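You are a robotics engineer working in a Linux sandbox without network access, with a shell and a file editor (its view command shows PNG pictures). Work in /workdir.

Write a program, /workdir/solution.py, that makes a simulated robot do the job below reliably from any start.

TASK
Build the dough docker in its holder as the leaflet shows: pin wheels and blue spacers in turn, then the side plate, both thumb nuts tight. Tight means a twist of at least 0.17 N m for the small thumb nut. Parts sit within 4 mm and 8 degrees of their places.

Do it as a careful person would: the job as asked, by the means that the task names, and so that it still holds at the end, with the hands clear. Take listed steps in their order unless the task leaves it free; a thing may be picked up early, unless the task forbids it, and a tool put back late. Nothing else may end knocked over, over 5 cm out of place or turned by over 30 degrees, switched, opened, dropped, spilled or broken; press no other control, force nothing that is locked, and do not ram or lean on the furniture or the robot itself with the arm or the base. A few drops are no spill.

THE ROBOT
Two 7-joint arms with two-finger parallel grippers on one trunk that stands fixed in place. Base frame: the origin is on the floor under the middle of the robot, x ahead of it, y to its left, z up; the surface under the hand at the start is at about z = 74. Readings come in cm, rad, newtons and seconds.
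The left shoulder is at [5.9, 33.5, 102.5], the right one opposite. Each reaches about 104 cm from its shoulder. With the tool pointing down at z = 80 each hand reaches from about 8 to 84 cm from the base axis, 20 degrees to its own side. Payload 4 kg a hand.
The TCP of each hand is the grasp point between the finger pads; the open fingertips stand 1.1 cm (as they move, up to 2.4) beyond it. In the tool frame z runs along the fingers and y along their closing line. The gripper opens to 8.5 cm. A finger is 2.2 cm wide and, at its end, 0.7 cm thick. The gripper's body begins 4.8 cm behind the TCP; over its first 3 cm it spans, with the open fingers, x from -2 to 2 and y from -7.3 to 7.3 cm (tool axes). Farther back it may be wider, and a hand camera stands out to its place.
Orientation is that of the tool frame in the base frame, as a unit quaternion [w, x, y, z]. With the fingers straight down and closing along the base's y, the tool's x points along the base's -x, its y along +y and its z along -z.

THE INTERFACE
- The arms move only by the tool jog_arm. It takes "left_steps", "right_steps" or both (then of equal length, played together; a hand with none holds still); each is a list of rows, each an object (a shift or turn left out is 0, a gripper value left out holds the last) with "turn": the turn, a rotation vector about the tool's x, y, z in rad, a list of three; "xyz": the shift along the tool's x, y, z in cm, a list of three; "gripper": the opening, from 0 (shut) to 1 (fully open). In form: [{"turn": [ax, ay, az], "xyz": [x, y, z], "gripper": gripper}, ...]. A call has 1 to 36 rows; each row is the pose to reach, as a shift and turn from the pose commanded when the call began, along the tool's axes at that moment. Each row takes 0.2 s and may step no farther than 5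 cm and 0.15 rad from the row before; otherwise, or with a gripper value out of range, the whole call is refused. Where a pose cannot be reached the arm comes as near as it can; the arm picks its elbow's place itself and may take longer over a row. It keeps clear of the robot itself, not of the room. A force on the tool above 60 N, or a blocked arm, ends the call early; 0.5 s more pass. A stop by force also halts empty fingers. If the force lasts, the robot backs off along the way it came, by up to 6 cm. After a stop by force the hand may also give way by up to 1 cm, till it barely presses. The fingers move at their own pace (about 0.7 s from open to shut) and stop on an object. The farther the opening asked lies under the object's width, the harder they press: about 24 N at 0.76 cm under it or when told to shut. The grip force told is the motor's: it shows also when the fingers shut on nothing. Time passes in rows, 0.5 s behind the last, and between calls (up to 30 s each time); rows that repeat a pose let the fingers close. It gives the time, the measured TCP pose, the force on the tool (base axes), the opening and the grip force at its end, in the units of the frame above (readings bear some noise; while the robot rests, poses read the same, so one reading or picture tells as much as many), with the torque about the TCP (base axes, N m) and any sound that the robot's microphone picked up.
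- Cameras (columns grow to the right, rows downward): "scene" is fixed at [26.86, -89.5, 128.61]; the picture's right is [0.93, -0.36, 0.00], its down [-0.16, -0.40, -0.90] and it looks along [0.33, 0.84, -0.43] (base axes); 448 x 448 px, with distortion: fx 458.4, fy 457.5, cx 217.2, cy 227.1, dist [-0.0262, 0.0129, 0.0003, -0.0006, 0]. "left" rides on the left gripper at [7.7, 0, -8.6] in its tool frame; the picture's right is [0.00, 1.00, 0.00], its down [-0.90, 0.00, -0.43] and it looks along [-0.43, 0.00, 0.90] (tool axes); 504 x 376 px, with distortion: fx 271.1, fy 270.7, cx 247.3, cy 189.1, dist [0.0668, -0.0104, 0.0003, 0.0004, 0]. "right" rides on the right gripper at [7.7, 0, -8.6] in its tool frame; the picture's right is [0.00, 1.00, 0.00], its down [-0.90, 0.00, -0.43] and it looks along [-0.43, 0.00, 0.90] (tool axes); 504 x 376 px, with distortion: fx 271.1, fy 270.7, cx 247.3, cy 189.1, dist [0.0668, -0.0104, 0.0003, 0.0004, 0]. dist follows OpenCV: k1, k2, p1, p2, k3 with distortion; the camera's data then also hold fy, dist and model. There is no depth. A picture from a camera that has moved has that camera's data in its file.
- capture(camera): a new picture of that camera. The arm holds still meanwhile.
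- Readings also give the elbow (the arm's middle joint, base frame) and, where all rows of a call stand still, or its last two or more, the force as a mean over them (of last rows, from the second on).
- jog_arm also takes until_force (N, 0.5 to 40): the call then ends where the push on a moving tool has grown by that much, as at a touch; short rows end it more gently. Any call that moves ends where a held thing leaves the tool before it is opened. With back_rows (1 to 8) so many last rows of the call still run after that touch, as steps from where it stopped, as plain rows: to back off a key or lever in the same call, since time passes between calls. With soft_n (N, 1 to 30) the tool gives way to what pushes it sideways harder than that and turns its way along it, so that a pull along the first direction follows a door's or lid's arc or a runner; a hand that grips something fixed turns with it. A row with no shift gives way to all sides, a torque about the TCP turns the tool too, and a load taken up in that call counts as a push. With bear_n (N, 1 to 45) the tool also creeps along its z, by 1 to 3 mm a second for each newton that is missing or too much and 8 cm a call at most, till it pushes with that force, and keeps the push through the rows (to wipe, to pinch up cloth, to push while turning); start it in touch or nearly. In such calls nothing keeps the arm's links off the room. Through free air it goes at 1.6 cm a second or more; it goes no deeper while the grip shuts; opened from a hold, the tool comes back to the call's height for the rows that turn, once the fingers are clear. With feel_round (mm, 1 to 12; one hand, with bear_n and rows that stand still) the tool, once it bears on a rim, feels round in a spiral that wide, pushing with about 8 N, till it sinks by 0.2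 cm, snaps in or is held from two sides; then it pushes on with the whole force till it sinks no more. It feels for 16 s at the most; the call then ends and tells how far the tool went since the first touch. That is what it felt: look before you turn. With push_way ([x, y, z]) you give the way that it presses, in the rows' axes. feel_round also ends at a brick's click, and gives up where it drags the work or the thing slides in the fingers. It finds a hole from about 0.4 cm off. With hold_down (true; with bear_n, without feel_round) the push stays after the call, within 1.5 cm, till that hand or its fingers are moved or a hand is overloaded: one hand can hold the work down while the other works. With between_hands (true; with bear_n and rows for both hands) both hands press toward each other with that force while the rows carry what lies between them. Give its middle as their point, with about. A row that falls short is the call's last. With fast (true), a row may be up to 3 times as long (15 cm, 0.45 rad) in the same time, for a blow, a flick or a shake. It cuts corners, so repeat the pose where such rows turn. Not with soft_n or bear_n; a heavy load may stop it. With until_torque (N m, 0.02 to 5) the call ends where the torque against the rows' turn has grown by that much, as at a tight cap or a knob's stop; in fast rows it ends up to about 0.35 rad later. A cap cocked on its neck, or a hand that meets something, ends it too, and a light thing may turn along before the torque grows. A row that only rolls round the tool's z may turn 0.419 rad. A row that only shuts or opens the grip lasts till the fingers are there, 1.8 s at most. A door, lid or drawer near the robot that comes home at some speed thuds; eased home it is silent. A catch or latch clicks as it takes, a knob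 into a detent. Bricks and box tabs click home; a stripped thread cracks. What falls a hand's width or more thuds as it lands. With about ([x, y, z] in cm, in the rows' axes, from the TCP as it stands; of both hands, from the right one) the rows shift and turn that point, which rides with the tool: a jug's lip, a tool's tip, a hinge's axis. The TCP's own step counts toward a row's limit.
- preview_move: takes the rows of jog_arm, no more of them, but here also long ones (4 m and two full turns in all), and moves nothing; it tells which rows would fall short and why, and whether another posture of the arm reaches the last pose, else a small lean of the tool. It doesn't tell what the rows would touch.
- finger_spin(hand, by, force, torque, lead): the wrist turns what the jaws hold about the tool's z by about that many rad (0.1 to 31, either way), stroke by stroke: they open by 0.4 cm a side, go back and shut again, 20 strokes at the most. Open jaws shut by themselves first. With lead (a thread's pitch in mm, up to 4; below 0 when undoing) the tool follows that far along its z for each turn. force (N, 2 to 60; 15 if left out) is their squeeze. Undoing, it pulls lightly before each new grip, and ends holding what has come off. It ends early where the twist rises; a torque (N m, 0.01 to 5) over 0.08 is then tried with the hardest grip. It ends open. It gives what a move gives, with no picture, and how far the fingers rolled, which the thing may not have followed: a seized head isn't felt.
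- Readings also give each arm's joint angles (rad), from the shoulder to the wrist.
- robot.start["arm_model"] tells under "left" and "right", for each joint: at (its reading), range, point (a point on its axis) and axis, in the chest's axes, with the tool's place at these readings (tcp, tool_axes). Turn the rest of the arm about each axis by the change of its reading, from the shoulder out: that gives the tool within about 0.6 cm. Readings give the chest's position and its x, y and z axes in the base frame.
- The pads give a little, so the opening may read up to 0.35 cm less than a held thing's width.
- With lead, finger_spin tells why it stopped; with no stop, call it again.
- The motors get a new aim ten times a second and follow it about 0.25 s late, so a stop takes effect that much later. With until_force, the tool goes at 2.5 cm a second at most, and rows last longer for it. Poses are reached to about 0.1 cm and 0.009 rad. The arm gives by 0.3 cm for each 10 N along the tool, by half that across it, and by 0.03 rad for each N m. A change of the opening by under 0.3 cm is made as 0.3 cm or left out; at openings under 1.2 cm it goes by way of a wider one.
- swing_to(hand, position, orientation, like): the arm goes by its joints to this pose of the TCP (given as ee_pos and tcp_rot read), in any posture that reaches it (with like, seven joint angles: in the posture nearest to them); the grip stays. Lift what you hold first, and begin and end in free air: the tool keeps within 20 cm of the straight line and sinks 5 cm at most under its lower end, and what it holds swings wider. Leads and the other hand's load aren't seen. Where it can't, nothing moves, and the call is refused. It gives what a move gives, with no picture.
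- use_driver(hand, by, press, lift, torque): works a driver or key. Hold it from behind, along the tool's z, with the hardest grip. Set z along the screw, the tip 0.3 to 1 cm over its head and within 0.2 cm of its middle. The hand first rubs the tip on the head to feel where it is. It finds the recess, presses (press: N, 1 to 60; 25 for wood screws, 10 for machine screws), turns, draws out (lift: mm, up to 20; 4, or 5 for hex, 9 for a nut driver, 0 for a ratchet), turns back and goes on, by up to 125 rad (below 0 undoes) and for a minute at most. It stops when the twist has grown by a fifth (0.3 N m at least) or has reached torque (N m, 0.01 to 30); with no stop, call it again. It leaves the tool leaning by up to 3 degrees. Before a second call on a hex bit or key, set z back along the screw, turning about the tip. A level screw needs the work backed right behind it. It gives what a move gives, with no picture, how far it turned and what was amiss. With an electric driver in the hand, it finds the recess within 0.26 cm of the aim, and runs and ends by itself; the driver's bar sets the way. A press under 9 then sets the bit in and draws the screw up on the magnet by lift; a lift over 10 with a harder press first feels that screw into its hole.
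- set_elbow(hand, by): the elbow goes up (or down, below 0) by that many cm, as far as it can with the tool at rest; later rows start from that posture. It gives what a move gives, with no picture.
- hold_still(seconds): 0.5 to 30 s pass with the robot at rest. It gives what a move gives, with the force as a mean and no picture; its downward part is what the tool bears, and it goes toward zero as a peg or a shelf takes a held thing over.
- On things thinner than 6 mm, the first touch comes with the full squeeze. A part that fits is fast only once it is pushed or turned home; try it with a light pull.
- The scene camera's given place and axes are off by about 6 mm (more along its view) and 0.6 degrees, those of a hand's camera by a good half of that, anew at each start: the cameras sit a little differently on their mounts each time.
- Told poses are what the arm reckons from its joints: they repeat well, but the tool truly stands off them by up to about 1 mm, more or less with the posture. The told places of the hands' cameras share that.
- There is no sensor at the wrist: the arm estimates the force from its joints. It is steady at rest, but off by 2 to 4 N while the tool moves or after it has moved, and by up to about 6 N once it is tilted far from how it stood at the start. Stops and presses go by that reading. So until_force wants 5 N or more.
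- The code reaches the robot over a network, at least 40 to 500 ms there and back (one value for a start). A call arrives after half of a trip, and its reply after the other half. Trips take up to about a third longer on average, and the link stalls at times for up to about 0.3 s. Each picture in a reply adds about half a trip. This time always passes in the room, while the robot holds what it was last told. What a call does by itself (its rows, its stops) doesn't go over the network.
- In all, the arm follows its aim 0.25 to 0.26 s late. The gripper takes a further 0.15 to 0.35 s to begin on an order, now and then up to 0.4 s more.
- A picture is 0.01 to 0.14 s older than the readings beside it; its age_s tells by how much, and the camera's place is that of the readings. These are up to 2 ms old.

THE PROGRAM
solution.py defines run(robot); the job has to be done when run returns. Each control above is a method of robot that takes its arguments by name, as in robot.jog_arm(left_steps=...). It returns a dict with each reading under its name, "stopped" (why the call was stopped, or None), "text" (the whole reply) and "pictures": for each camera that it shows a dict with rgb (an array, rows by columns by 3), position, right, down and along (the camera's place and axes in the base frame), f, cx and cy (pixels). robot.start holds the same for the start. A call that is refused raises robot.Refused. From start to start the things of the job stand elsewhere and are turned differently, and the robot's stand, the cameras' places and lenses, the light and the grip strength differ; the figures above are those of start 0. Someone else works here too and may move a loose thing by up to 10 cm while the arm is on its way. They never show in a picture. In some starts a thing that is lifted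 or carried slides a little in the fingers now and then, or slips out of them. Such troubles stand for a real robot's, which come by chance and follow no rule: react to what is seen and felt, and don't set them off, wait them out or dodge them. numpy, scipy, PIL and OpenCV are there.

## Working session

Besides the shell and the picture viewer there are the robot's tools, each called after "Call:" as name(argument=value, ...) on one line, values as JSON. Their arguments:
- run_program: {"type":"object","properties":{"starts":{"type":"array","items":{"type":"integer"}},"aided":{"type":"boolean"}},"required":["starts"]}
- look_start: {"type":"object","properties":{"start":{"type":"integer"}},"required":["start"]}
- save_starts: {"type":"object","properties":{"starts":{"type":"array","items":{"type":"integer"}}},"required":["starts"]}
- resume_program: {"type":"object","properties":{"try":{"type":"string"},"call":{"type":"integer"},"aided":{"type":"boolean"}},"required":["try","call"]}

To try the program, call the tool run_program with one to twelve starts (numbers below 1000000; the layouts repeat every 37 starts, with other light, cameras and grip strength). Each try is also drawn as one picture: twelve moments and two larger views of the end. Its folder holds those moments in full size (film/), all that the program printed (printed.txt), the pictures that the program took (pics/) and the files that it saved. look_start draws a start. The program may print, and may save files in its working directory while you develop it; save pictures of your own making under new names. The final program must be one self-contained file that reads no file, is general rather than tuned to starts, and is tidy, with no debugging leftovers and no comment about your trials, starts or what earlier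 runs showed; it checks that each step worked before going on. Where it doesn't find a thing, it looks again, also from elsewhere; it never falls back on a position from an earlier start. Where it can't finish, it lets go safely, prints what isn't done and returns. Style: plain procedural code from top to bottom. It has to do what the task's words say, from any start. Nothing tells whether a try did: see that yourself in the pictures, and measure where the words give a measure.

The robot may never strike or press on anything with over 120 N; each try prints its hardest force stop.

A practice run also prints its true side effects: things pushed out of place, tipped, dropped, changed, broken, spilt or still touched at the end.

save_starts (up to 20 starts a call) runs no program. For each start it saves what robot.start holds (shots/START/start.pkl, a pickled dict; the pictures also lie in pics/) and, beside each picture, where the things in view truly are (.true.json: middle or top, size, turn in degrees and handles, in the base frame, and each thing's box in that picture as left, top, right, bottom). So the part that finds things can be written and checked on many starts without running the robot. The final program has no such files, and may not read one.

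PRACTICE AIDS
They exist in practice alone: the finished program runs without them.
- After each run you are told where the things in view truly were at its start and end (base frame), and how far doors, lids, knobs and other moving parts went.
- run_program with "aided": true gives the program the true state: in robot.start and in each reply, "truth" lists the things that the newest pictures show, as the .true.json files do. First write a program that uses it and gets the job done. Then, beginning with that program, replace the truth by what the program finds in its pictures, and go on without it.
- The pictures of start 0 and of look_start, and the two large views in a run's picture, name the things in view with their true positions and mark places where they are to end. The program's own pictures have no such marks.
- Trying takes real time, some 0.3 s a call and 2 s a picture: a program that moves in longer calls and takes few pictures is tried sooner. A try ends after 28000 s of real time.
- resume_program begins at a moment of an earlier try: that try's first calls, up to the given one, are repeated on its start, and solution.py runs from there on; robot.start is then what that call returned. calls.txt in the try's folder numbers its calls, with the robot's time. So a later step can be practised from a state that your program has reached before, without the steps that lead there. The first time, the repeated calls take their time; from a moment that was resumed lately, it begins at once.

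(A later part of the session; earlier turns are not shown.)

```bash
cd /workdir; cat $(ls -d runs/* | tail -1)/printed.txt | sed 's/; the commanded pose.*//; s/\[[^]]*\]  $//' | cut -c1-230 | head -125
```

```text
 337.3 [ 45.07 -24.01  84.03] e [-0.3  -0.1  -0.23] F [0.9, 1.2, 0.4] M [-0.16, 0.13, -0.1] w 4.01 0.0 
 339.1 [ 45.1  -24.03  78.04] e [ 0.   -0.3  -0.13] F [1.1, 0.8, -0.1] M [-0.22, 0.21, 0.0] w 4.01 0.1 
grip 340.5 [ 45.14 -24.01  78.16] e [ 0.4  -0.1   1.07] F [-1.0, 0.3, 2.4] M [-0.07, -0.14, -0.14] w 2.59 22.5 
 342.4 [ 45.11 -23.98  97.04] e [ 0.1   0.2  -0.13] F [-0.3, 2.1, -0.7] M [-0.37, -0.09, -0.2] w 2.59 22.3 
 345.0 [59.49 -1.42 96.47] e [-0.1   0.    0.17] F [-1.4, 0.4, -1.2] M [-0.09, -0.28, -0.16] w 2.59 22.4 
plate offset 0.3
 346.6 [59.79 -1.45 93.42] e [-0.1  -0.3  -0.33] F [-0.3, 1.8, -2.1] M [-0.23, 0.0, 0.0] w 2.59 22.3 
 348.2 [59.81 -1.44 93.07] e [ 0.1  -0.2  21.17] F [-1.7, 0.1, -0.4] M [-0.04, -0.17, -0.08] w 2.59 22.2 [ 0.33  0.91 -0.55  0.9   0.43  1.42  0.82] stopped in row 4 (right hand): the force on the tool changed by as much as was as
   T side plate [59.8, -1.4, 91.0] -90.0 0 [90.7, 91.3]
   T docker frame [59.5, 4.2, 83.2] -90.0 0 [75.8, 90.7]
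plate offset 0.22
 349.8 [59.71 -1.39 93.47] e [-0.1   0.3   0.17] F [0.5, 0.8, -1.9] M [-0.05, 0.26, -0.38] w 2.59 22.4 
 351.6 [59.76 -1.36 93.06] e [ 0.4   0.6  21.07] F [0.7, -0.5, -1.0] M [0.07, 0.17, -0.16] w 2.59 21.7 [ 0.33  0.91 -0.55  0.9   0.43  1.42  0.82] stopped in row 5 (right hand): the force on the tool changed by as much as was aske
   T side plate [59.8, -1.4, 91.0] -90.0 0 [90.7, 91.3]
   T docker frame [59.5, 4.2, 83.2] -90.0 0 [75.8, 90.7]
plate offset 0.15
 353.2 [59.61 -1.47 93.45] e [-0.4  -0.5  -0.03] F [0.4, -0.6, -1.9] M [0.14, 0.12, -0.25] w 2.59 22.0 
 356.1 [59.65 -1.48 91.29] e [ 0.   -0.6   3.37] F [-1.1, 1.5, 0.4] M [-0.23, -0.06, -0.05] w 2.59 22.4 [ 0.32  0.92 -0.54  0.94  0.43  1.38  0.81] stopped in row 10 (right hand): the force on the tool changed by as much as was as
   T side plate [59.6, -1.5, 89.2] -90.0 0 [88.9, 89.5]
   T docker frame [59.5, 4.2, 83.3] -90.0 0 [75.8, 90.7]
grip 358.0 [59.65 -1.48 91.29] e [0. 0. 0.] F [-0.7, 1.4, 0.2] M [-0.21, -0.06, -0.05] w 4.03 0.0 
 359.3 [59.52 -1.38 96.04] e [0.2 0.4 0.4] F [0.0, 0.8, -0.1] M [-0.05, -0.04, -0.24] w 4.03 0.1 
 362.9 [ 51.77 -39.91  94.01] e [-0.3 -0.1  0.1] F [1.1, 0.2, 0.1] M [0.04, 0.35, -0.14] w 4.03 0.0 
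 364.7 [ 51.72 -39.91  80.77] e [-0.8 -0.1 -0.4] F [0.3, -0.5, 0.5] M [0.08, 0.19, -0.13] w 4.03 0.1 
 366.1 [ 51.81 -39.88  77.82] e [0.1 0.2 0.1] F [-0.4, -1.5, -1.5] M [0.19, 0.02, -0.03] w 4.03 0.0 
grip 367.9 [ 51.8  -39.9   77.84] e [0.  0.  0.3] F [-0.6, -1.7, -1.2] M [0.14, 0.01, -0.03] w 2.45 19.8 
 369.8 [ 51.77 -39.93  80.78] e [-0.3 -0.3 -0.3] F [-0.9, -0.2, -0.7] M [-0.08, -0.07, -0.15] w 2.45 20.0 
 371.6 [ 51.77 -39.85  95.03] e [-0.3  0.5  0.3] F [-0.4, 0.5, -1.6] M [-0.08, -0.04, -0.27] w 2.45 18.8 
 377.5 [59.48 -4.02 96.31] e [-0.2  0.   0. ] F [-0.7, 1.3, -0.5] M [-0.24, -0.1, -0.31] w 2.45 19.8 
nut offset 0.25
 379.4 [59.77 -4.08 94.07] e [ 0.2 -0.6 -0.4] F [-2.8, 0.0, -0.2] M [-0.01, -0.42, -0.18] w 2.45 20.0 
 381.5 [59.83 -3.99 93.62] e [ 0.8  0.3 15.1] F [-0.9, 1.0, -0.7] M [-0.16, -0.06, -0.24] w 2.33 16.9 [ 0.18  0.94 -0.83  0.97  0.64  1.45  2.18] stopped in row 7 (right hand): the force on the tool changed by as much as was asked
   T small thumb nut [59.8, -4.0, 91.5] -165.0 0 [90.7, 92.2]
   T docker frame [59.5, 4.3, 83.2] -90.0 0 [75.8, 90.7]
nut offset 0.18
 383.1 [59.58 -4.04 93.98] e [-1.  -0.2 -1.3] F [-1.1, -0.2, -0.1] M [0.02, 0.0, -0.37] w 2.33 23.5 
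 385.8 [59.54 -4.07 92.83] e [-1.4 -0.5  7.2] F [0.2, 0.9, -0.4] M [-0.04, 0.08, -0.1] w 2.33 23.0 [ 0.17  0.94 -0.83  1.    0.64  1.42  2.17] stopped in row 10 (right hand): the force on the tool changed by as much as was asked
   T small thumb nut [59.5, -4.0, 90.8] -165.0 0 [90.1, 91.6]
   T docker frame [59.5, 4.2, 83.3] -90.0 0 [75.8, 90.7]
 387.5 [59.55 -4.07 92.83] e [ 0.5 -0.5  0. ] F [0.2, 0.8, -0.3] M [-0.04, 0.1, -0.1] w 2.33 23.3 
stroke 31.3 392.7 [59.52 -3.96 92.78] e [0.2 0.6 0.3] F [0.5, -0.3, -0.6] M [0.21, 0.12, -0.17] w 2.33 23.9 
   T small thumb nut [59.5, -4.0, 90.8] -91.0 0 [90.0, 91.5]
   T docker frame [59.5, 4.2, 83.2] -90.0 0 [75.8, 90.7]
grip 394.5 [59.52 -3.97 92.79] e [0.2 0.5 0.4] F [-0.2, -0.3, 0.1] M [0.12, 0.14, -0.2] w 3.36 0.0 
stroke 4.3 399.6 [59.55 -4.   92.81] e [0.5 0.2 0.6] F [-1.8, 0.5, -0.2] M [-0.12, -0.14, -0.26] w 3.36 0.1 
grip 401.0 [59.52 -4.   92.76] e [0.2 0.2 0.1] F [-1.5, -0.6, 0.0] M [-0.07, -0.02, -0.26] w 2.47 19.2 
stroke 65.0 408.8 [59.54 -4.01 92.65] e [ 0.4   0.1  -0.21] F [-1.6, 0.3, -0.5] M [-0.03, -0.03, -0.1] w 2.47 20.1 
   T small thumb nut [59.5, -4.0, 90.7] -14.0 0 [89.9, 91.4]
   T docker frame [59.5, 4.2, 83.2] -90.0 0 [75.8, 90.7]
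grip 410.6 [59.55 -4.01 92.66] e [ 0.5   0.1  -0.11] F [-1.0, 0.5, -0.5] M [-0.03, -0.08, -0.12] w 3.29 0.1 
stroke 4.9 415.6 [59.56 -4.03 92.73] e [ 0.6  -0.1   0.59] F [-0.3, -0.7, -1.4] M [0.03, -0.02, -0.09] w 3.29 0.1 
grip 417.0 [59.56 -4.05 92.69] e [ 0.6  -0.3   0.19] F [-1.1, -1.2, -0.5] M [-0.06, -0.08, 0.0] w 2.47 21.2 
stroke 39.9 422.2 [59.53 -3.99 92.63] e [0.3  0.3  0.39] F [-1.0, -0.5, 0.0] M [0.0, -0.08, -0.09] w 2.47 21.5 
grip 423.6 [59.53 -4.   92.63] e [0.3  0.2  0.39] F [-0.8, -0.2, 0.1] M [-0.01, -0.08, -0.07] w 3.29 0.0 
stroke 3.0 428.6 [59.57 -3.98 92.63] e [0.7  0.4  0.39] F [0.3, 0.8, 0.4] M [-0.23, 0.05, -0.13] w 3.29 0.0 
grip 430.8 [59.54 -4.01 92.57] e [ 0.4   0.1  -0.21] F [-1.4, 0.9, -1.2] M [-0.28, -0.15, -0.13] w 2.33 22.9 
stroke 45.3 435.8 [59.56 -3.98 92.5 ] e [ 0.6   0.4  -0.12] F [0.4, -0.2, 1.8] M [-0.2, 0.01, -0.13] w 2.33 23.6 
grip 437.2 [59.57 -3.98 92.51] e [ 0.7   0.4  -0.02] F [0.5, 0.3, 1.9] M [-0.17, 0.02, -0.12] w 3.36 0.0 
stroke 4.0 442.2 [59.56 -4.01 92.6 ] e [0.6  0.1  0.88] F [0.0, 0.5, -1.1] M [-0.12, 0.01, -0.23] w 3.31 0.0 
grip 443.6 [59.55 -4.04 92.56] e [ 0.5  -0.2   0.48] F [0.2, -0.3, -0.7] M [-0.09, 0.09, -0.15] w 2.47 20.0 
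stroke 39.2 448.7 [59.59 -4.   92.46] e [0.9  0.2  0.28] F [-1.3, -0.8, -0.3] M [0.01, -0.12, -0.36] w 2.33 23.5 
grip 450.1 [59.6  -4.   92.47] e [1.   0.2  0.38] F [-0.9, -0.3, -0.6] M [-0.01, -0.05, -0.33] w 3.36 0.1 
stroke 4.5 455.1 [59.55 -4.02 92.45] e [0.5  0.   0.18] F [0.5, 0.2, -1.0] M [0.01, 0.15, -0.2] w 3.36 0.0 
grip 456.6 [59.54 -3.99 92.42] e [ 0.4   0.3  -0.12] F [0.3, 0.9, -0.4] M [-0.15, 0.05, -0.22] w 2.47 19.9 
stroke 34.7 462.1 [59.54 -4.02 92.31] e [ 0.4   0.   -0.43] F [0.4, 0.3, -1.2] M [0.11, -0.04, -0.18] w 2.33 23.5 
grip 463.4 [59.52 -4.   92.37] e [0.2  0.2  0.17] F [1.3, 0.0, -1.5] M [0.07, 0.08, -0.18] w 3.31 0.0 
stroke 4.1 468.4 [59.54 -3.99 92.34] e [ 0.4   0.3  -0.13] F [-1.9, -0.7, -0.9] M [0.09, -0.2, -0.18] w 3.31 0.1 
grip 469.8 [59.54 -3.96 92.33] e [ 0.4   0.6  -0.23] F [-0.9, 0.8, -0.9] M [-0.05, -0.12, -0.22] w 2.47 20.6 
stroke 35.6 476.1 [59.53 -4.01 92.15] e [ 0.3   0.1  -1.23] F [0.8, 2.4, 0.2] M [-0.06, 0.07, -0.21] w 2.33 22.6 
grip 478.4 [59.54 -4.01 92.27] e [ 0.4   0.1  -0.03] F [0.8, 1.2, -0.8] M [-0.16, 0.19, -0.14] w 3.31 0.0 
stroke 5.1 483.4 [59.58 -4.01 92.25] e [ 0.8   0.1  -0.23] F [-1.4, 0.0, -1.4] M [0.11, -0.23, -0.19] w 3.31 0.1 
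grip 484.8 [59.56 -4.04 92.29] e [ 0.6  -0.2   0.17] F [-1.2, -0.9, -0.3] M [0.09, -0.26, -0.37] w 2.47 21.2 
stroke 9.5 486.4 [59.55 -4.03 92.27] e [ 0.5  -0.1   0.77] F [0.2, 0.9, -0.9] M [-0.09, -0.01, -0.19] w 2.47 20.6 [ 0.18  0.94 -0.8   1.    0.63  1.42  1.66] stopped in row 2 (right hand): the torque grew by the amount asked
   T small thumb nut [59.5, -3.9, 90.3] 16.0 0 [89.5, 91.0]
   T docker frame [59.5, 4.3, 83.2] -90.0 0 [75.8, 90.7]
hold 488.7 [59.56 -4.03 92.27] e [0.1 0.  0. ] F [-0.3, 2.1, -1.1] M [-0.08, 0.02, -0.2] w 2.47 20.2 
grip 490.1 [59.56 -4.04 92.27] e [ 0.1 -0.1  0. ] F [0.2, 0.7, -1.0] M [-0.02, 0.1, -0.21] w 3.29 0.0 
hold open 491.9 [59.56 -4.04 92.27] e [ 0.1 -0.1  0. ] F [0.2, 0.5, -1.1] M [-0.01, 0.1, -0.22] w 3.29 0.0 
grip 493.3 [59.56 -4.03 92.27] e [0.1 0.  0. ] F [0.2, 0.6, -0.9] M [-0.02, 0.11, -0.21] w 2.47 24.0 
stroke 9.9 494.9 [59.55 -4.04 92.27] e [ 0.01 -0.07  0.  ] F [0.0, 1.7, -1.5] M [-0.17, 0.04, -0.14] w 2.47 24.1 
   T small thumb nut [59.5, -3.9, 90.3] 12.0 0 [89.5, 91.0]
hold 497.2 [59.55 -4.04 92.27] e [ 0.01 -0.07  0.  ] F [0.0, 1.7, -1.5] M [-0.19, 0.03, -0.15] w 2.47 23.7 
grip 498.9 [59.56 -4.04 92.27] e [ 0.11 -0.07  0.  ] F [0.2, 1.7, -1.5] M [-0.18, 0.02, -0.16] w 3.29 0.1 
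hold open 500.7 [59.56 -4.04 92.27] e [ 0.11 -0.07  0.  ] F [0.2, 1.8, -1.5] M [-0.2, 0.02, -0.16] w 3.29 0.1 
grip 502.0 [59.56 -4.04 92.27] e [ 0.11 -0.07  0.  ] F [0.7, 1.8, -1.5] M [-0.18, 0.1, -0.18] w 2.47 23.6 
stroke 10.2 503.6 [59.55 -4.04 92.27] e [ 0.02 -0.04  0.  ] F [0.2, -0.9, -2.0] M [-0.14, 0.13, -0.19] w 2.47 24.1 
   T small thumb nut [59.5, -3.9, 90.3] 9.0 0 [89.5, 91.0]
hold 505.9 [59.55 -4.04 92.27] e [ 0.02 -0.04  0.  ] F [0.1, -0.7, -2.0] M [-0.14, 0.13, -0.2] w 2.47 23.6 
grip 507.3 [59.56 -4.04 92.28] e [ 0.12 -0.04  0.1 ] F [0.3, -0.5, -2.0] M [-0.14, 0.13, -0.21] w 3.29 0.0 
hold open 509.1 [59.55 -4.04 92.27] e [ 0.02 -0.04  0.  ] F [0.2, -0.6, -1.9] M [-0.14, 0.12, -0.21] w 3.29 0.0 
grip 510.5 [59.56 -4.04 92.28] e [ 0.12 -0.04  0.1 ] F [0.6, -0.2, -2.2] M [-0.19, 0.17, -0.22] w 2.47 24.1 
stroke 9.5 512.1 [59.55 -4.05 92.28] e [ 0.03 -0.11  0.1 ] F [0.8, 1.3, -0.4] M [-0.27, 0.26, -0.13] w 2.47 24.1 
   T small thumb nut [59.5, -3.9, 90.3] 5.0 0 [89.5, 91.0]
hold 514.3 [59.55 -4.05 92.28] e [ 0.03 -0.11  0.1 ] F [0.8, 1.2, -0.4] M [-0.28, 0.27, -0.14] w 2.47 23.7 
grip 516.0 [59.55 -4.04 92.28] e [ 0.03 -0.01  0.1 ] F [0.9, 1.3, -0.4] M [-0.27, 0.27, -0.14] w 3.29 0.0 
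hold open 517.8 [59.55 -4.04 92.28] e [ 0.03 -0.01  0.1 ] F [0.9, 1.4, -0.4] M [-0.28, 0.28, -0.14] w 3.29 0.1 
grip 519.2 [59.55 -4.05 92.28] e [ 0.03 -0.11  0.1 ] F [1.1, 1.4, -0.4] M [-0.28, 0.3, -0.15] w 2.47 23.3 
stroke 7.1 520.8 [59.55 -4.05 92.28] e [ 0.04 -0.08  0.1 ] F [1.0, 1.4, -0.5] M [-0.23, 0.24, -0.24] w 2.47 23.2 
   T small thumb nut [59.5, -3.9, 90.3] 2.0 0 [89.5, 91.0]
hold 523.0 [59.55 -4.05 92.28] e [ 0.04 -0.08  0.1 ] F [0.9, 1.4, -0.5] M [-0.22, 0.22, -0.24] w 2.47 23.9 
grip 524.6 [59.55 -4.05 92.29] e [ 0.04 -0.08  0.2 ] F [1.0, 1.5, -0.5] M [-0.24, 0.23, -0.24] w 3.29 0.0 
hold open 526.4 [59.55 -4.05 92.28] e [ 0.04 -0.08  0.1 ] F [1.1, 1.5, -0.5] M [-0.23, 0.24, -0.25] w 3.29 0.0 
grip 527.8 [59.55 -4.05 92.29] e [ 0.04 -0.08  0.2 ] F [0.9, 1.4, -0.6] M [-0.25, 0.2, -0.24] w 2.47 24.2 
stroke 7.3 529.3 [59.55 -4.06 92.29] e [ 0.05 -0.16  0.2 ] F [1.2, 1.7, 0.3] M [-0.29, 0.24, -0.22] w 2.47 23.9 
   T small thumb nut [59.5, -3.9, 90.3] -1.0 0 [89.5, 91.0]
hold 531.6 [59.55 -4.06 92.29] e [ 0.05 -0.16  0.2 ] F [1.1, 1.7, 0.3] M [-0.29, 0.25, -0.23] w 2.47 23.6 
grip 533.0 [59.55 -4.06 92.29] e [ 0.05 -0.16  0.2 ] F [1.2, 1.6, 0.2] M [-0.29, 0.25, -0.24] w 3.29 0.1 
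hold open 534.8 [59.55 -4.06 92.29] e [ 0.05 -0.16  0.2 ] F [1.2, 1.6, 0.3] M [-0.29, 0.25, -0.24] w 3.29 0.0 
grip 536.2 [59.55 -4.06 92.29] e [ 0.05 -0.16  0.2 ] F [1.1, 1.8, 0.6] M [-0.31, 0.22, -0.25] w 2.47 23.3 
stroke 8.5 537.8 [59.55 -4.06 92.29] e [ 0.07 -0.13  0.2 ] F [0.9, 0.9, -0.5] M [-0.02, 0.1, -0.17] w 2.47 23.9 
   T small thumb nut [59.5, -3.9, 90.3] -5.0 0 [89.5, 91.0]
grip 539.7 [59.55 -4.06 92.29] e [ 0.07 -0.13  0.2 ] F [1.0, 0.9, -0.4] M [-0.02, 0.12, -0.18] w 3.29 0.0 
 541.4 [59.52 -3.98 95.98] e [ 0.2  0.4 -0.2] F [1.5, 0.9, -0.3] M [-0.2, 0.34, -0.15] w 3.29 0.1 
 545.8 [ 65.95 -21.8   95.07] e [-78.5 217.   10.7] F [-0.8, -0.6, 0.0] M [0.12, 0.01, -0.16] w 3.96 0.1 
 546.8 [ 66.94 -21.08  93.14] e [-61.55 224.2  134.73] F [-0.2, 1.0, 0.2] M [-0.27, -0.08, -0.22] w 3.96 0.1 
 548.0 [ 67.87 -20.64  91.03] e [-52.25 228.6  143.63] F [-2.0, 0.4, -0.9] M [-0.13, -0.27, -0.08] w 3.96 0.0 
grip 549.6 [ 67.85 -20.67  91.04] e [-52.45 228.3  143.73] F [-1.7, 0.8, -1.9] M [-0.12, -0.27, -0.16] w 1.49 0.1 
 551.5 [ 66.56 -21.55  93.59] e [-65.35 219.5  139.23] F [-0.8, 0.6, -1.3] M [-0.09, -0.15, -0.31] w 1.49 0.1 
 553.3 [ 59.8  -26.44 106.5 ] e [-140.   170.6  115. ] F [0.0, 1.1, 1.0] M [-0.21, 0.08, -0.09] w 1.49 0.1 
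 554.5 [ 60.25 -26.63 106.59] e [   7.86 -271.06  104.23] F [-1.1, -0.3, 0.3] M [-0.02, -0.15, -0.11] w 1.49 0.1 
nut offset 0
 556.3 [ 61.11 -25.99 104.74] e [  16.46 -264.66  107.73] F [2.2, -1.0, -0.5] M [0.08, 0.26, -0.11] w 1.49 0.0 
 559.3 [ 61.99 -25.42 102.99] e [  25.26 -258.96  110.23] F [0.0, 0.1, 0.2] M [-0.04, -0.03, 0.06] w 1.49 0.0 
   T small thumb nut [59.5, -3.9, 90.3] -5.0 0 [89.5, 91.0]
   T docker frame [59.5, 4.3, 83.2] -90.0 0 [75.8, 90.7]
```

```bash
cd /workdir; ls; ls tmp runs; cat tmp/base2.py; cat tmp/vis.py; cat tmp/kin.py; cat tmp/mont.py
```

```text
pics
runs
shots
solution.py
start0
tmp
runs:
003_start0
004_start0
005_start0
006_start0
007_start0
008_start0
009_start0

tmp:
a.png
b.png
base.py
base2.py
kin.py
m0.png
mont.py
mount0r.npy
t1.py
t2.py
t3.py
vis.py
import numpy as np, cv2, pickle
from scipy.spatial.transform import Rotation as Rot
np.set_printoptions(precision=2,suppress=True,linewidth=200)
FRONT=np.diag([1.,-1,-1]); Z=np.array([0,0,1.])
S={}; C={}
def rot(v): return Rot.from_rotvec(v).as_matrix()
def orient(a):
    "a = yaw, lean x, lean y"
    return rot([a[2],-a[1],0])@rot([0,0,a[0]])@FRONT
def att(yaw,tilt=0,head=None):
    head=yaw if head is None else head
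    return np.array([yaw,tilt*np.cos(head),tilt*np.sin(head)])
def pose(h):
    r=S['r']; q=r[h+'_tcp_rot']
    return np.array(r[h+'_ee_pos'],float), Rot.from_quat([q[1],q[2],q[3],q[0]]).as_matrix()
def tipz(w): return np.sqrt(5.75**2-(w/2-.57)**2)-3.3
def show(h,tag=''):
    r=S['r']; p,R=pose(h)
    print(tag,r['time'],p,'e',(p-C[h][0])*10,'F',r[h+'_contact_force'],'M',r[h+'_moment'],'w',r[h+'_width'],r[h+'_finger_force'],np.array(r[h+'_joint angles']),r['stopped'] or '',[(k,v) for k,v in r.items() if not k.startswith(('left','right','chest','text','time','truth','pictures','stopped'))] or '')
def sync(h):
    p,R=pose(h); z=R[:,2]; t=np.arccos(np.clip(-z[2],-1,1)); hd=np.arctan2(z[1],z[0])
    a=att(0,t,hd); M=orient(a).T@R; y=-np.arctan2(M[1,0],M[0,0]); a[0]=y+2*np.pi*round((C[h][1][0]-y)/2/np.pi)
    C[h]=(p,a)
def go(robot,h,p,a=None,step=4,hold=1,grip=None,**kw):
    p0,a0=C[h]; p=np.array(p,float); a=a0 if a is None else np.array(a,float)
    n=max(1,int(np.ceil(max(np.linalg.norm(p-p0)/step,np.linalg.norm(a-a0)/.125))))
    if n>34:
        go(robot,h,(p+p0)/2,(a+a0)/2,step,0,grip,**kw); return go(robot,h,p,a,step,hold,grip,**kw)
    R0=orient(a0)
    rows=[{'xyz':list(R0.T@(p-p0)*k/n),'turn':list(Rot.from_matrix(R0.T@orient(a0+(a-a0)*k/n)).as_rotvec())} for k in range(1,n+1)]
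    if grip is not None:
        for r in rows: r['gripper']=grip
    S['r']=r=robot.jog_arm(**{h+'_steps':rows+[rows[-1]]*hold},**kw)
    C[h]=(p,a); show(h)
    if r['stopped'] or 'bear_n' in kw or 'soft_n' in kw: sync(h)
    return r
def grip(robot,h,w):
    S['r']=robot.jog_arm(**{h+'_steps':[{'gripper':w/8.52}]}); show(h,'grip'); return S['r']
def home(robot,h,p):
    s=1 if h=='left' else -1
    R=orient(att(0)); q=Rot.from_matrix(R).as_quat()
    S['r']=robot.swing_to(hand=h,position=list(p),orientation=[q[3],q[0],q[1],q[2]],like=[0,.4,0,1.4,0,1.3,0])
    C[h]=(np.array(p,float),att(0)); show(h,'home')
N=[0]
def shot(robot,h,tag=''):
    last=dict(S['r'])
    r=robot.capture(camera=h)
    N[0]+=1
    last.pop('pictures',None)
    pickle.dump({'r':last,'p':r['pictures'][h],'h':h,'truth':r.get('truth')},open(f'snap{N[0]:03d}_{tag}.pkl','wb'))
    return r['pictures'][h]
def truth(robot,names,A):
    r=robot.capture(camera='scene')
    for t in r['truth']:
        if t['name'] in names and np.hypot(*(t['centre']-A)[:2])<9: print('   T',t['name'],t['centre'],t['yaw'],t['tilt'],t['foot_top_z'])
def extra(r):
    print('   ',[l for l in r['text'].split('\n') if not l.startswith(('left_','right_','chest','time'))])
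import time
def rows_about(h,c,a1,n,dz=0,**extra):
    "turn from the commanded attitude by a1 rad about the vertical through c"
    p0,a0=C[h]; R0=orient(a0); rows=[]
    for k in range(1,n+1):
        Q=rot([0,0,a1*k/n]); p=c+Q@(p0-c)+Z*dz*k/n
        rows.append({'xyz':list(R0.T@(p-p0)),'turn':list(R0.T@Z*a1*k/n),**extra})
    a=np.r_[a0[0]+a1,Q[:2,:2]@a0[1:]]
    return rows,(p,a)
def stroke(robot,h,c,ang,per,dz=0,hold=0,**kw):
    rows,end=rows_about(h,c,ang,int(np.ceil(abs(ang)/per)),dz)
    t=time.time()
    S['r']=r=robot.jog_arm(**{h+'_steps':rows+[rows[-1]]*hold},**kw)
    C[h]=end; show(h,'stroke %.1f'%(time.time()-t))
    if r['stopped']: sync(h)
    return r
import numpy as np, cv2, pickle, glob, sys
from scipy.spatial.transform import Rotation as Rot
from scipy.optimize import least_squares
from scipy import ndimage
np.set_printoptions(precision=3,suppress=True,linewidth=200)
def rot(v): return Rot.from_rotvec(v).as_matrix()
def cam(p,mount=np.zeros(6)):
    C=np.array([p['right'],p['down'],p['along']],float).T
    U,_,V=np.linalg.svd(C); C=U@V
    return np.array(p['position'])+C@mount[:3], C@rot(mount[3:])
def project(p,P,mount=np.zeros(6)):
    o,C=cam(p,mount)
    Q=(np.asarray(P,float)-o)@C
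    x=Q[...,0]/Q[...,2]; y=Q[...,1]/Q[...,2]
    k1,k2,p1,p2,k3=p['dist']; r2=x*x+y*y; s=1+r2*(k1+r2*(k2+r2*k3))
    return np.stack([p['f']*(x*s+2*p1*x*y+p2*(r2+2*x*x))+p['cx'],p['fy']*(y*s+p1*(r2+2*y*y)+2*p2*x*y)+p['cy']],-1)
def ray(p,uv,mount=np.zeros(6)):
    o,C=cam(p,mount)
    K=np.array([[p['f'],0,p['cx']],[0,p['fy'],p['cy']],[0,0,1]])
    n=cv2.undistortPoints(np.array(uv,float).reshape(-1,1,2),K,np.array(p['dist'],float)).reshape(-1,2)
    d=np.c_[n,np.ones(len(n))]@C.T
    return o,d/np.linalg.norm(d,axis=1)[:,None]
def onplane(p,uv,z,mount=np.zeros(6)):
    o,d=ray(p,uv,mount); return o+d*((z-o[2])/d[:,2])[:,None]
def circ(c,r,n=48):
    a=np.arange(n)*2*np.pi/n
    return np.array(c)+r*np.c_[np.cos(a),np.sin(a),0*a]
def draw(p,curves,box=None,scale=6,mount=np.zeros(6)):
    uv=[project(p,c,mount) for c in curves]
    if box is None:
        a=np.vstack(uv); box=(a.min(0)-8).astype(int).tolist()+(a.max(0)+8).astype(int).tolist()
    x0,y0,x1,y1=[max(b,0) for b in box]
    im=cv2.resize(np.ascontiguousarray(p['rgb'][y0:y1,x0:x1,::-1]),None,fx=scale,fy=scale,interpolation=cv2.INTER_CUBIC)
    for u in uv:
        for q in u:
            cv2.circle(im,(int((q[0]-x0+.5)*scale),int((q[1]-y0+.5)*scale)),1,(0,0,255),-1)
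    return im
import numpy as np, pickle, glob
from scipy.spatial.transform import Rotation as Rot
np.set_printoptions(precision=4,suppress=True,linewidth=200)
def fk(m,q):
    R=np.eye(3); t=np.zeros(3)
    for a,p,q0,qq in zip(m['axis'],m['point'],m['at'],q):
        a=np.array(a)/np.linalg.norm(a); p=np.array(p)
        Rj=Rot.from_rotvec(a*(qq-q0)).as_matrix()
        t=t+R@(p-Rj@p); R=R@Rj
    return R@np.array(m['tcp'])+t, R@np.array(m['tool_axes']).T
if __name__=='__main__':
    st=pickle.load(open('shots/0/start.pkl','rb'))
    for f in sorted(glob.glob('runs/003_start0/snap*.pkl')):
        r=pickle.load(open(f,'rb'))
        h=list(r['pictures'])[0]; p=r['pictures'][h]
        if h+'_ee_pos' not in r: print(f,r.keys()); continue
        q=r[h+'_tcp_rot']; R=Rot.from_quat([q[1],q[2],q[3],q[0]]).as_matrix()
        P,RR=fk(st['arm_model'][h],r[h+'_joint angles'])
        print(f[-16:],R.T@(p['position']-r[h+'_ee_pos']),R.T@p['right'],P+[0,0,102.48]-r[h+'_ee_pos'],Rot.from_matrix(R.T@RR).as_rotvec())
    for s in (0,4,9,10):
      st=pickle.load(open(f'shots/{s}/start.pkl','rb'))
      for h in ('left','right'):
        m=st['arm_model'][h]; P,R=fk(m,np.zeros(7)); print(s,h,P,R.ravel())
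import sys, cv2, numpy as np
def mont(files, out, cols=4, scale=1.0, labels=None):
    ims=[cv2.imread(f) if isinstance(f,str) else f for f in files]
    h=max(i.shape[0] for i in ims); w=max(i.shape[1] for i in ims)
    rows=(len(ims)+cols-1)//cols
    M=np.zeros((rows*h,cols*w,3),np.uint8)
    for k,i in enumerate(ims):
        i=i.copy()
        if labels: cv2.putText(i,str(labels[k]),(4,18),cv2.FONT_HERSHEY_SIMPLEX,0.6,(0,0,255),2)
        M[(k//cols)*h:(k//cols)*h+i.shape[0],(k%cols)*w:(k%cols)*w+i.shape[1]]=i
    if scale!=1: M=cv2.resize(M,None,fx=scale,fy=scale,interpolation=cv2.INTER_CUBIC if scale>1 else cv2.INTER_AREA)
    cv2.imwrite(out,M)
```

```bash
cd /workdir; cat tmp/t2.py; cat solution.py | tail -120; ls shots/0 shots/0/pics; cat shots/0/pics/*scene*.true.json | head -80
```

```text
import sys; sys.path.insert(0,'tmp')
from vis import *
from mont import *
fs=sorted(glob.glob('runs/004_start0/snap*spacers.pkl'))
D=[pickle.load(open(f,'rb')) for f in fs]
truth=np.array([[55.6,-16.0],[56.8,-21.3],[58.1,-26.7],[50.2,-17.2],[51.5,-22.6],[52.7,-27.9]])
def sil(p,c,r,h,mount,n=40):
    o,_=cam(p,mount)
    a=np.arange(n)*2*np.pi/n; N=np.c_[np.cos(a),np.sin(a),0*a]
    P=c+r*N
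    facing=((o-P)*N).sum(1)>0
    P[:,2]+=np.where(facing,-h/2,h/2)
    T=np.c_[-N[:,1],N[:,0],0*a]
    return P,N,T
def edges(p,sig,P,N,T,mount,reach):
    u=project(p,P,mount); t=project(p,P+0.01*T,mount)-u; t/=np.linalg.norm(t,axis=1)[:,None]
    n=np.c_[t[:,1],-t[:,0]]; n*=np.sign(((project(p,P+0.01*N,mount)-u)*n).sum(1))[:,None]
    s=np.arange(-reach,reach+.01,.25)
    q=u[:,None]+s[None,:,None]*n[:,None]
    v=ndimage.map_coordinates(sig,[q[...,1],q[...,0]],order=1,cval=np.nan)
    g=-ndimage.gaussian_filter1d(v,3,axis=1,order=1,mode='nearest')
    g=np.nan_to_num(g)
    k=np.clip(g.argmax(1),1,len(s)-2); i=np.arange(len(k))
    a,b,c=g[i,k-1],g[i,k],g[i,k+1]
    off=s[k]+.25*np.clip(.5*(a-c)/np.minimum(a-2*b+c,-1e-9),-1,1)
    return u+off[:,None]*n,n,b
x=np.r_[np.zeros(6),truth.ravel(),76.25,1.0,0.9]
def cen(x,j): return np.r_[x[6+2*j:8+2*j],x[18]]
for it,reach in enumerate((12,6,3,2)):
    obs=[]
    for vi,d in enumerate(D):
        p=d['p']; f=p['rgb'].astype(np.float32); sig=f[...,2]-f[...,0]
        for j in range(6):
            u=project(p,cen(x,j),x[:6])
            if u[1]>215 and (u[0]<175 or u[0]>305): continue
            P,N,T=sil(p,cen(x,j),x[19],x[20],x[:6])
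            e,n,b=edges(p,sig,P,N,T,x[:6],reach)
            obs.append((vi,j,e,n,(b>1.0)*1.,(P-cen(x,j))[:,2]>0,N))
    def res(x,split=False):
        out=[]
        for vi,j,e,n,w,top,N in obs:
            P=cen(x,j)+x[19]*N; P[:,2]+=np.where(top,.5,-.5)*x[20]
            out.append(w*((project(D[vi]['p'],P,x[:6])-e)*n).sum(1))
        if split: return out
        return np.r_[np.concatenate(out),(x[18]-76.25)*100,x[:3]/.4,x[3:6]/.006]
    s=least_squares(res,x,loss='soft_l1',f_scale=.5); x=s.x
    print(x,np.sqrt(np.mean(s.fun**2)))
print('mount deg',np.degrees(x[3:6]))
for vi in range(len(D)):
    o=[(r,ob) for r,ob in zip(res(x,True),obs) if ob[0]==vi]
    print(vi,[np.linalg.lstsq(ob[3]*ob[4][:,None],r,rcond=None)[0].round(1).tolist() for r,ob in o])
np.save('tmp/mount0r.npy',x[:6])
    return np.array(r[h+'_ee_pos'],float), Rot.from_quat([q[1],q[2],q[3],q[0]]).as_matrix()
def tipz(w): return np.sqrt(5.75**2-(w/2-.57)**2)-3.3
def show(h,tag=''):
    r=S['r']; p,R=pose(h)
    print(tag,r['time'],p,'e',(p-C[h][0])*10,'F',r[h+'_contact_force'],'M',r[h+'_moment'],'w',r[h+'_width'],r[h+'_finger_force'],np.array(r[h+'_joint angles']),r['stopped'] or '',[(k,v) for k,v in r.items() if not k.startswith(('left','right','chest','text','time','truth','pictures','stopped'))] or '')
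def sync(h):
    p,R=pose(h); z=R[:,2]; t=np.arccos(np.clip(-z[2],-1,1)); hd=np.arctan2(z[1],z[0])
    a=att(0,t,hd); M=orient(a).T@R; y=-np.arctan2(M[1,0],M[0,0]); a[0]=y+2*np.pi*round((C[h][1][0]-y)/2/np.pi)
    C[h]=(p,a)
def go(robot,h,p,a=None,step=4,hold=1,grip=None,**kw):
    p0,a0=C[h]; p=np.array(p,float); a=a0 if a is None else np.array(a,float)
    n=max(1,int(np.ceil(max(np.linalg.norm(p-p0)/step,np.linalg.norm(a-a0)/.125))))
    if n>34:
        go(robot,h,(p+p0)/2,(a+a0)/2,step,0,grip,**kw); return go(robot,h,p,a,step,hold,grip,**kw)
    R0=orient(a0)
    rows=[{'xyz':list(R0.T@(p-p0)*k/n),'turn':list(Rot.from_matrix(R0.T@orient(a0+(a-a0)*k/n)).as_rotvec())} for k in range(1,n+1)]
    if grip is not None:
        for r in rows: r['gripper']=grip
    S['r']=r=robot.jog_arm(**{h+'_steps':rows+[rows[-1]]*hold},**kw)
    C[h]=(p,a); show(h)
    if r['stopped'] or 'bear_n' in kw or 'soft_n' in kw: sync(h)
    return r
def grip(robot,h,w):
    S['r']=robot.jog_arm(**{h+'_steps':[{'gripper':w/8.52}]}); show(h,'grip'); return S['r']
def home(robot,h,p):
    s=1 if h=='left' else -1
    R=orient(att(0)); q=Rot.from_matrix(R).as_quat()
    S['r']=robot.swing_to(hand=h,position=list(p),orientation=[q[3],q[0],q[1],q[2]],like=[0,.4,0,1.4,0,1.3,0])
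    C[h]=(np.array(p,float),att(0)); show(h,'home')
N=[0]
def shot(robot,h,tag=''):
    last=dict(S['r'])
    r=robot.capture(camera=h)
    N[0]+=1
    last.pop('pictures',None)
    pickle.dump({'r':last,'p':r['pictures'][h],'h':h,'truth':r.get('truth')},open(f'snap{N[0]:03d}_{tag}.pkl','wb'))
    return r['pictures'][h]
def truth(robot,names,A):
    r=robot.capture(camera='scene')
    for t in r['truth']:
        if t['name'] in names and np.hypot(*(t['centre']-A)[:2])<9: print('   T',t['name'],t['centre'],t['yaw'],t['tilt'],t['foot_top_z'])
def extra(r):
    print('   ',[l for l in r['text'].split('\n') if not l.startswith(('left_','right_','chest','time'))])
import time
def rows_about(h,c,a1,n,dz=0,**extra):
    "turn from the commanded attitude by a1 rad about the vertical through c"
    p0,a0=C[h]; R0=orient(a0); rows=[]
    for k in range(1,n+1):
        Q=rot([0,0,a1*k/n]); p=c+Q@(p0-c)+Z*dz*k/n
        rows.append({'xyz':list(R0.T@(p-p0)),'turn':list(R0.T@Z*a1*k/n),**extra})
    a=np.r_[a0[0]+a1,Q[:2,:2]@a0[1:]]
    return rows,(p,a)
def stroke(robot,h,c,ang,per,dz=0,hold=0,**kw):
    rows,end=rows_about(h,c,ang,int(np.ceil(abs(ang)/per)),dz)
    t=time.time()
    S['r']=r=robot.jog_arm(**{h+'_steps':rows+[rows[-1]]*hold},**kw)
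    C[h]=end; show(h,'stroke %.1f'%(time.time()-t))
    if r['stopped']: sync(h)
    return r
def run(robot):
    S['r']=robot.start
    h='right'
    C[h]=(np.array([52,-28,98.]),att(0))
    A=np.array([59.5,-4.02,0]); B=np.array([59.5,1.18,0])
    W=np.array([45.1,-24.0,76.1]); a=att(np.radians(103)); w=2.6
    off=-Z*(tipz(w)-0.45)
    go(robot,h,W-off+6*Z,a,grip=4/8.52)
    go(robot,h,W-off,step=1.5)
    grip(robot,h,w-1)
    go(robot,h,W-off+19*Z)
    M=(A+B)/2
    go(robot,h,M+94.5*Z-off,att(np.pi/2))
    for d in (0.3,0.22,0.15,0.08,0):
        print('plate offset',d)
        go(robot,h,M+91.5*Z-off+[d,0,0],step=1.5)
        r=go(robot,h,M+89.0*Z-off+[d,0,0],step=0.3,until_force=6)
        truth(robot,['side plate','docker frame'],A)
        if pose(h)[0][2]+off[2]<89.6: break
    r=grip(robot,h,4)
    go(robot,h,M+96*Z)
    for W,T,tilt in ((np.array([51.8,-39.9,76.0]),A,0),(np.array([73.8,-43.5,75.0]),B,0.4)):
        w=2.5; az=0.52
        def offs(head): return orient(att(head,tilt))@np.array([0.0,0,tipz(w)-0.6])
        off=offs(0)
        go(robot,h,W*[1,1,0]+94*Z,att(0,tilt),grip=4/8.52)
        go(robot,h,W-off+3*Z)
        go(robot,h,W-off,step=1.5)
        grip(robot,h,w-1); shot(robot,h,'nut')
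        go(robot,h,W-off+3*Z,step=1.5)
        go(robot,h,W*[1,1,0]+95*Z)
        half=2.5 if tilt==0 else 1.0
        off=offs(az+half)
        go(robot,h,T+94.5*Z-off,att(az+half,tilt)); shot(robot,h,'nut')
        for d in ((0.25,0.18,0.1,0) if tilt==0 else (0,)):
            print('nut offset',d)
            go(robot,h,T+92.3*Z-off+[d,0,0],step=1.5)
            r=go(robot,h,T+90.3*Z-off+[d,0,0],step=0.2,until_force=6)
            truth(robot,['small thumb nut','docker frame'],A)
            if pose(h)[0][2]+off[2]<91.4: break
        z=pose(h)[0][2]+off[2]
        go(robot,h,T+z*Z-off)
        for k in range(25):
            r=stroke(robot,h,T,-2*half,0.41 if tilt==0 else 0.14,dz=-0.1*half/np.pi,until_torque=0.25)
            if k<2 or r['stopped']: truth(robot,['small thumb nut','docker frame'],A)
            if r['stopped']:
                if k*2*half>28: break
            grip(robot,h,3.3)
            stroke(robot,h,T,az+half-C[h][1][0],0.41 if tilt==0 else 0.14)
            grip(robot,h,1.5)
        for k in range(6):
            S['r']=r=robot.hold_still(seconds=1); show(h,'hold')
            grip(robot,h,3.3)
            S['r']=r=robot.hold_still(seconds=1); show(h,'hold open')
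            grip(robot,h,0)
            stroke(robot,h,T,-0.06,0.02,hold=1)
            truth(robot,['small thumb nut'],A)
        grip(robot,h,3.3)
        shot(robot,h,'nut')
        go(robot,h,T+96*Z)
    go(robot,h,[52,-28,98],att(0))
shots/0:
pics
start.pkl

shots/0/pics:
000_left.json
000_left.png
000_left.true.json
000_right.json
000_right.png
000_right.true.json
000_scene.json
000_scene.png
000_scene.true.json
{"time_s": 0.0, "things": [{"name": "pin wheel", "centre": [52.5, 43.7, 76.3], "size": [5.4, 5.4, 1.1], "yaw": -79.0, "tilt": 0, "foot_top_z": [75.8, 76.9], "box": [128, 187, 146, 194]}, {"name": "spacer ring", "centre": [55.6, -16.0, 76.2], "size": [2.0, 2.0, 0.9], "yaw": -77.0, "tilt": 0, "foot_top_z": [75.8, 76.7], "box": [211, 284, 221, 293]}, {"name": "pin wheel", "centre": [54.2, 34.4, 76.3], "size": [5.4, 5.4, 1.1], "yaw": -72.0, "tilt": 0, "foot_top_z": [75.8, 76.9], "box": [141, 196, 159, 204]}, {"name": "spacer ring", "centre": [56.8, -21.3, 76.2], "size": [2.0, 2.0, 0.9], "yaw": -77.0, "tilt": 0, "foot_top_z": [75.8, 76.7], "box": [227, 297, 237, 306]}, {"name": "pin wheel", "centre": [56.0, 25.1, 76.3], "size": [5.4, 5.4, 1.1], "yaw": -65.0, "tilt": 0, "foot_top_z": [75.8, 76.9], "box": [155, 207, 174, 215]}, {"name": "spacer ring", "centre": [58.1, -26.7, 76.2], "size": [2.0, 2.0, 0.9], "yaw": -77.0, "tilt": 0, "foot_top_z": [75.8, 76.7], "box": [244, 311, 255, 321]}, {"name": "pin wheel", "centre": [61.3, 45.4, 76.3], "size": [5.4, 5.4, 1.1], "yaw": -58.0, "tilt": 0, "foot_top_z": [75.8, 76.9], "box": [155, 181, 172, 188]}, {"name": "spacer ring", "centre": [50.2, -17.2, 76.2], "size": [2.0, 2.0, 0.9], "yaw": -77.0, "tilt": 0, "foot_top_z": [75.8, 76.7], "box": [188, 293, 199, 302]}, {"name": "pin wheel", "centre": [63.1, 36.1, 76.3], "size":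 [5.4, 5.4, 1.1], "yaw": -51.0, "tilt": 0, "foot_top_z": [75.8, 76.9], "box": [168, 190, 186, 198]}, {"name": "spacer ring", "centre": [51.5, -22.6, 76.2], "size": [2.0, 2.0, 0.9], "yaw": -77.0, "tilt": 0, "foot_top_z": [75.8, 76.7], "box": [203, 306, 214, 316]}, {"name": "pin wheel", "centre": [64.8, 26.8, 76.3], "size": [5.4, 5.4, 1.1], "yaw": -44.0, "tilt": 0, "foot_top_z": [75.8, 76.9], "box": [184, 200, 202, 207]}, {"name": "spacer ring", "centre": [52.7, -27.9, 76.2], "size": [2.0, 2.0, 0.9], "yaw": -77.0, "tilt": 0, "foot_top_z": [75.8, 76.7], "box": [220, 321, 231, 332]}, {"name": "side plate", "centre": [45.1, -24.0, 76.1], "size": [7.8, 2.6, 0.6], "yaw": -77.0, "tilt": 0, "foot_top_z": [75.8, 76.4], "box": [162, 309, 196, 340]}, {"name": "small thumb nut", "centre": [51.8, -39.9, 75.7], "size": [2.5, 2.5, 1.5], "yaw": 9.0, "tilt": 0, "foot_top_z": [75.0, 76.5], "box": [241, 366, 257, 382]}, {"name": "small thumb nut", "centre": [73.8, -43.5, 74.7], "size": [2.5, 2.5, 1.5], "yaw": -22.0, "tilt": 0, "foot_top_z": [74.0, 75.5], "box": [369, 351, 385, 366]}, {"name": "docker frame", "centre": [59.5, 4.3, 83.2], "size": [19.1, 2.6, 14.9], "yaw": -90.0, "tilt": 0, "foot_top_z": [75.8, 90.7], "box": [185, 190, 220, 261]}]}
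```

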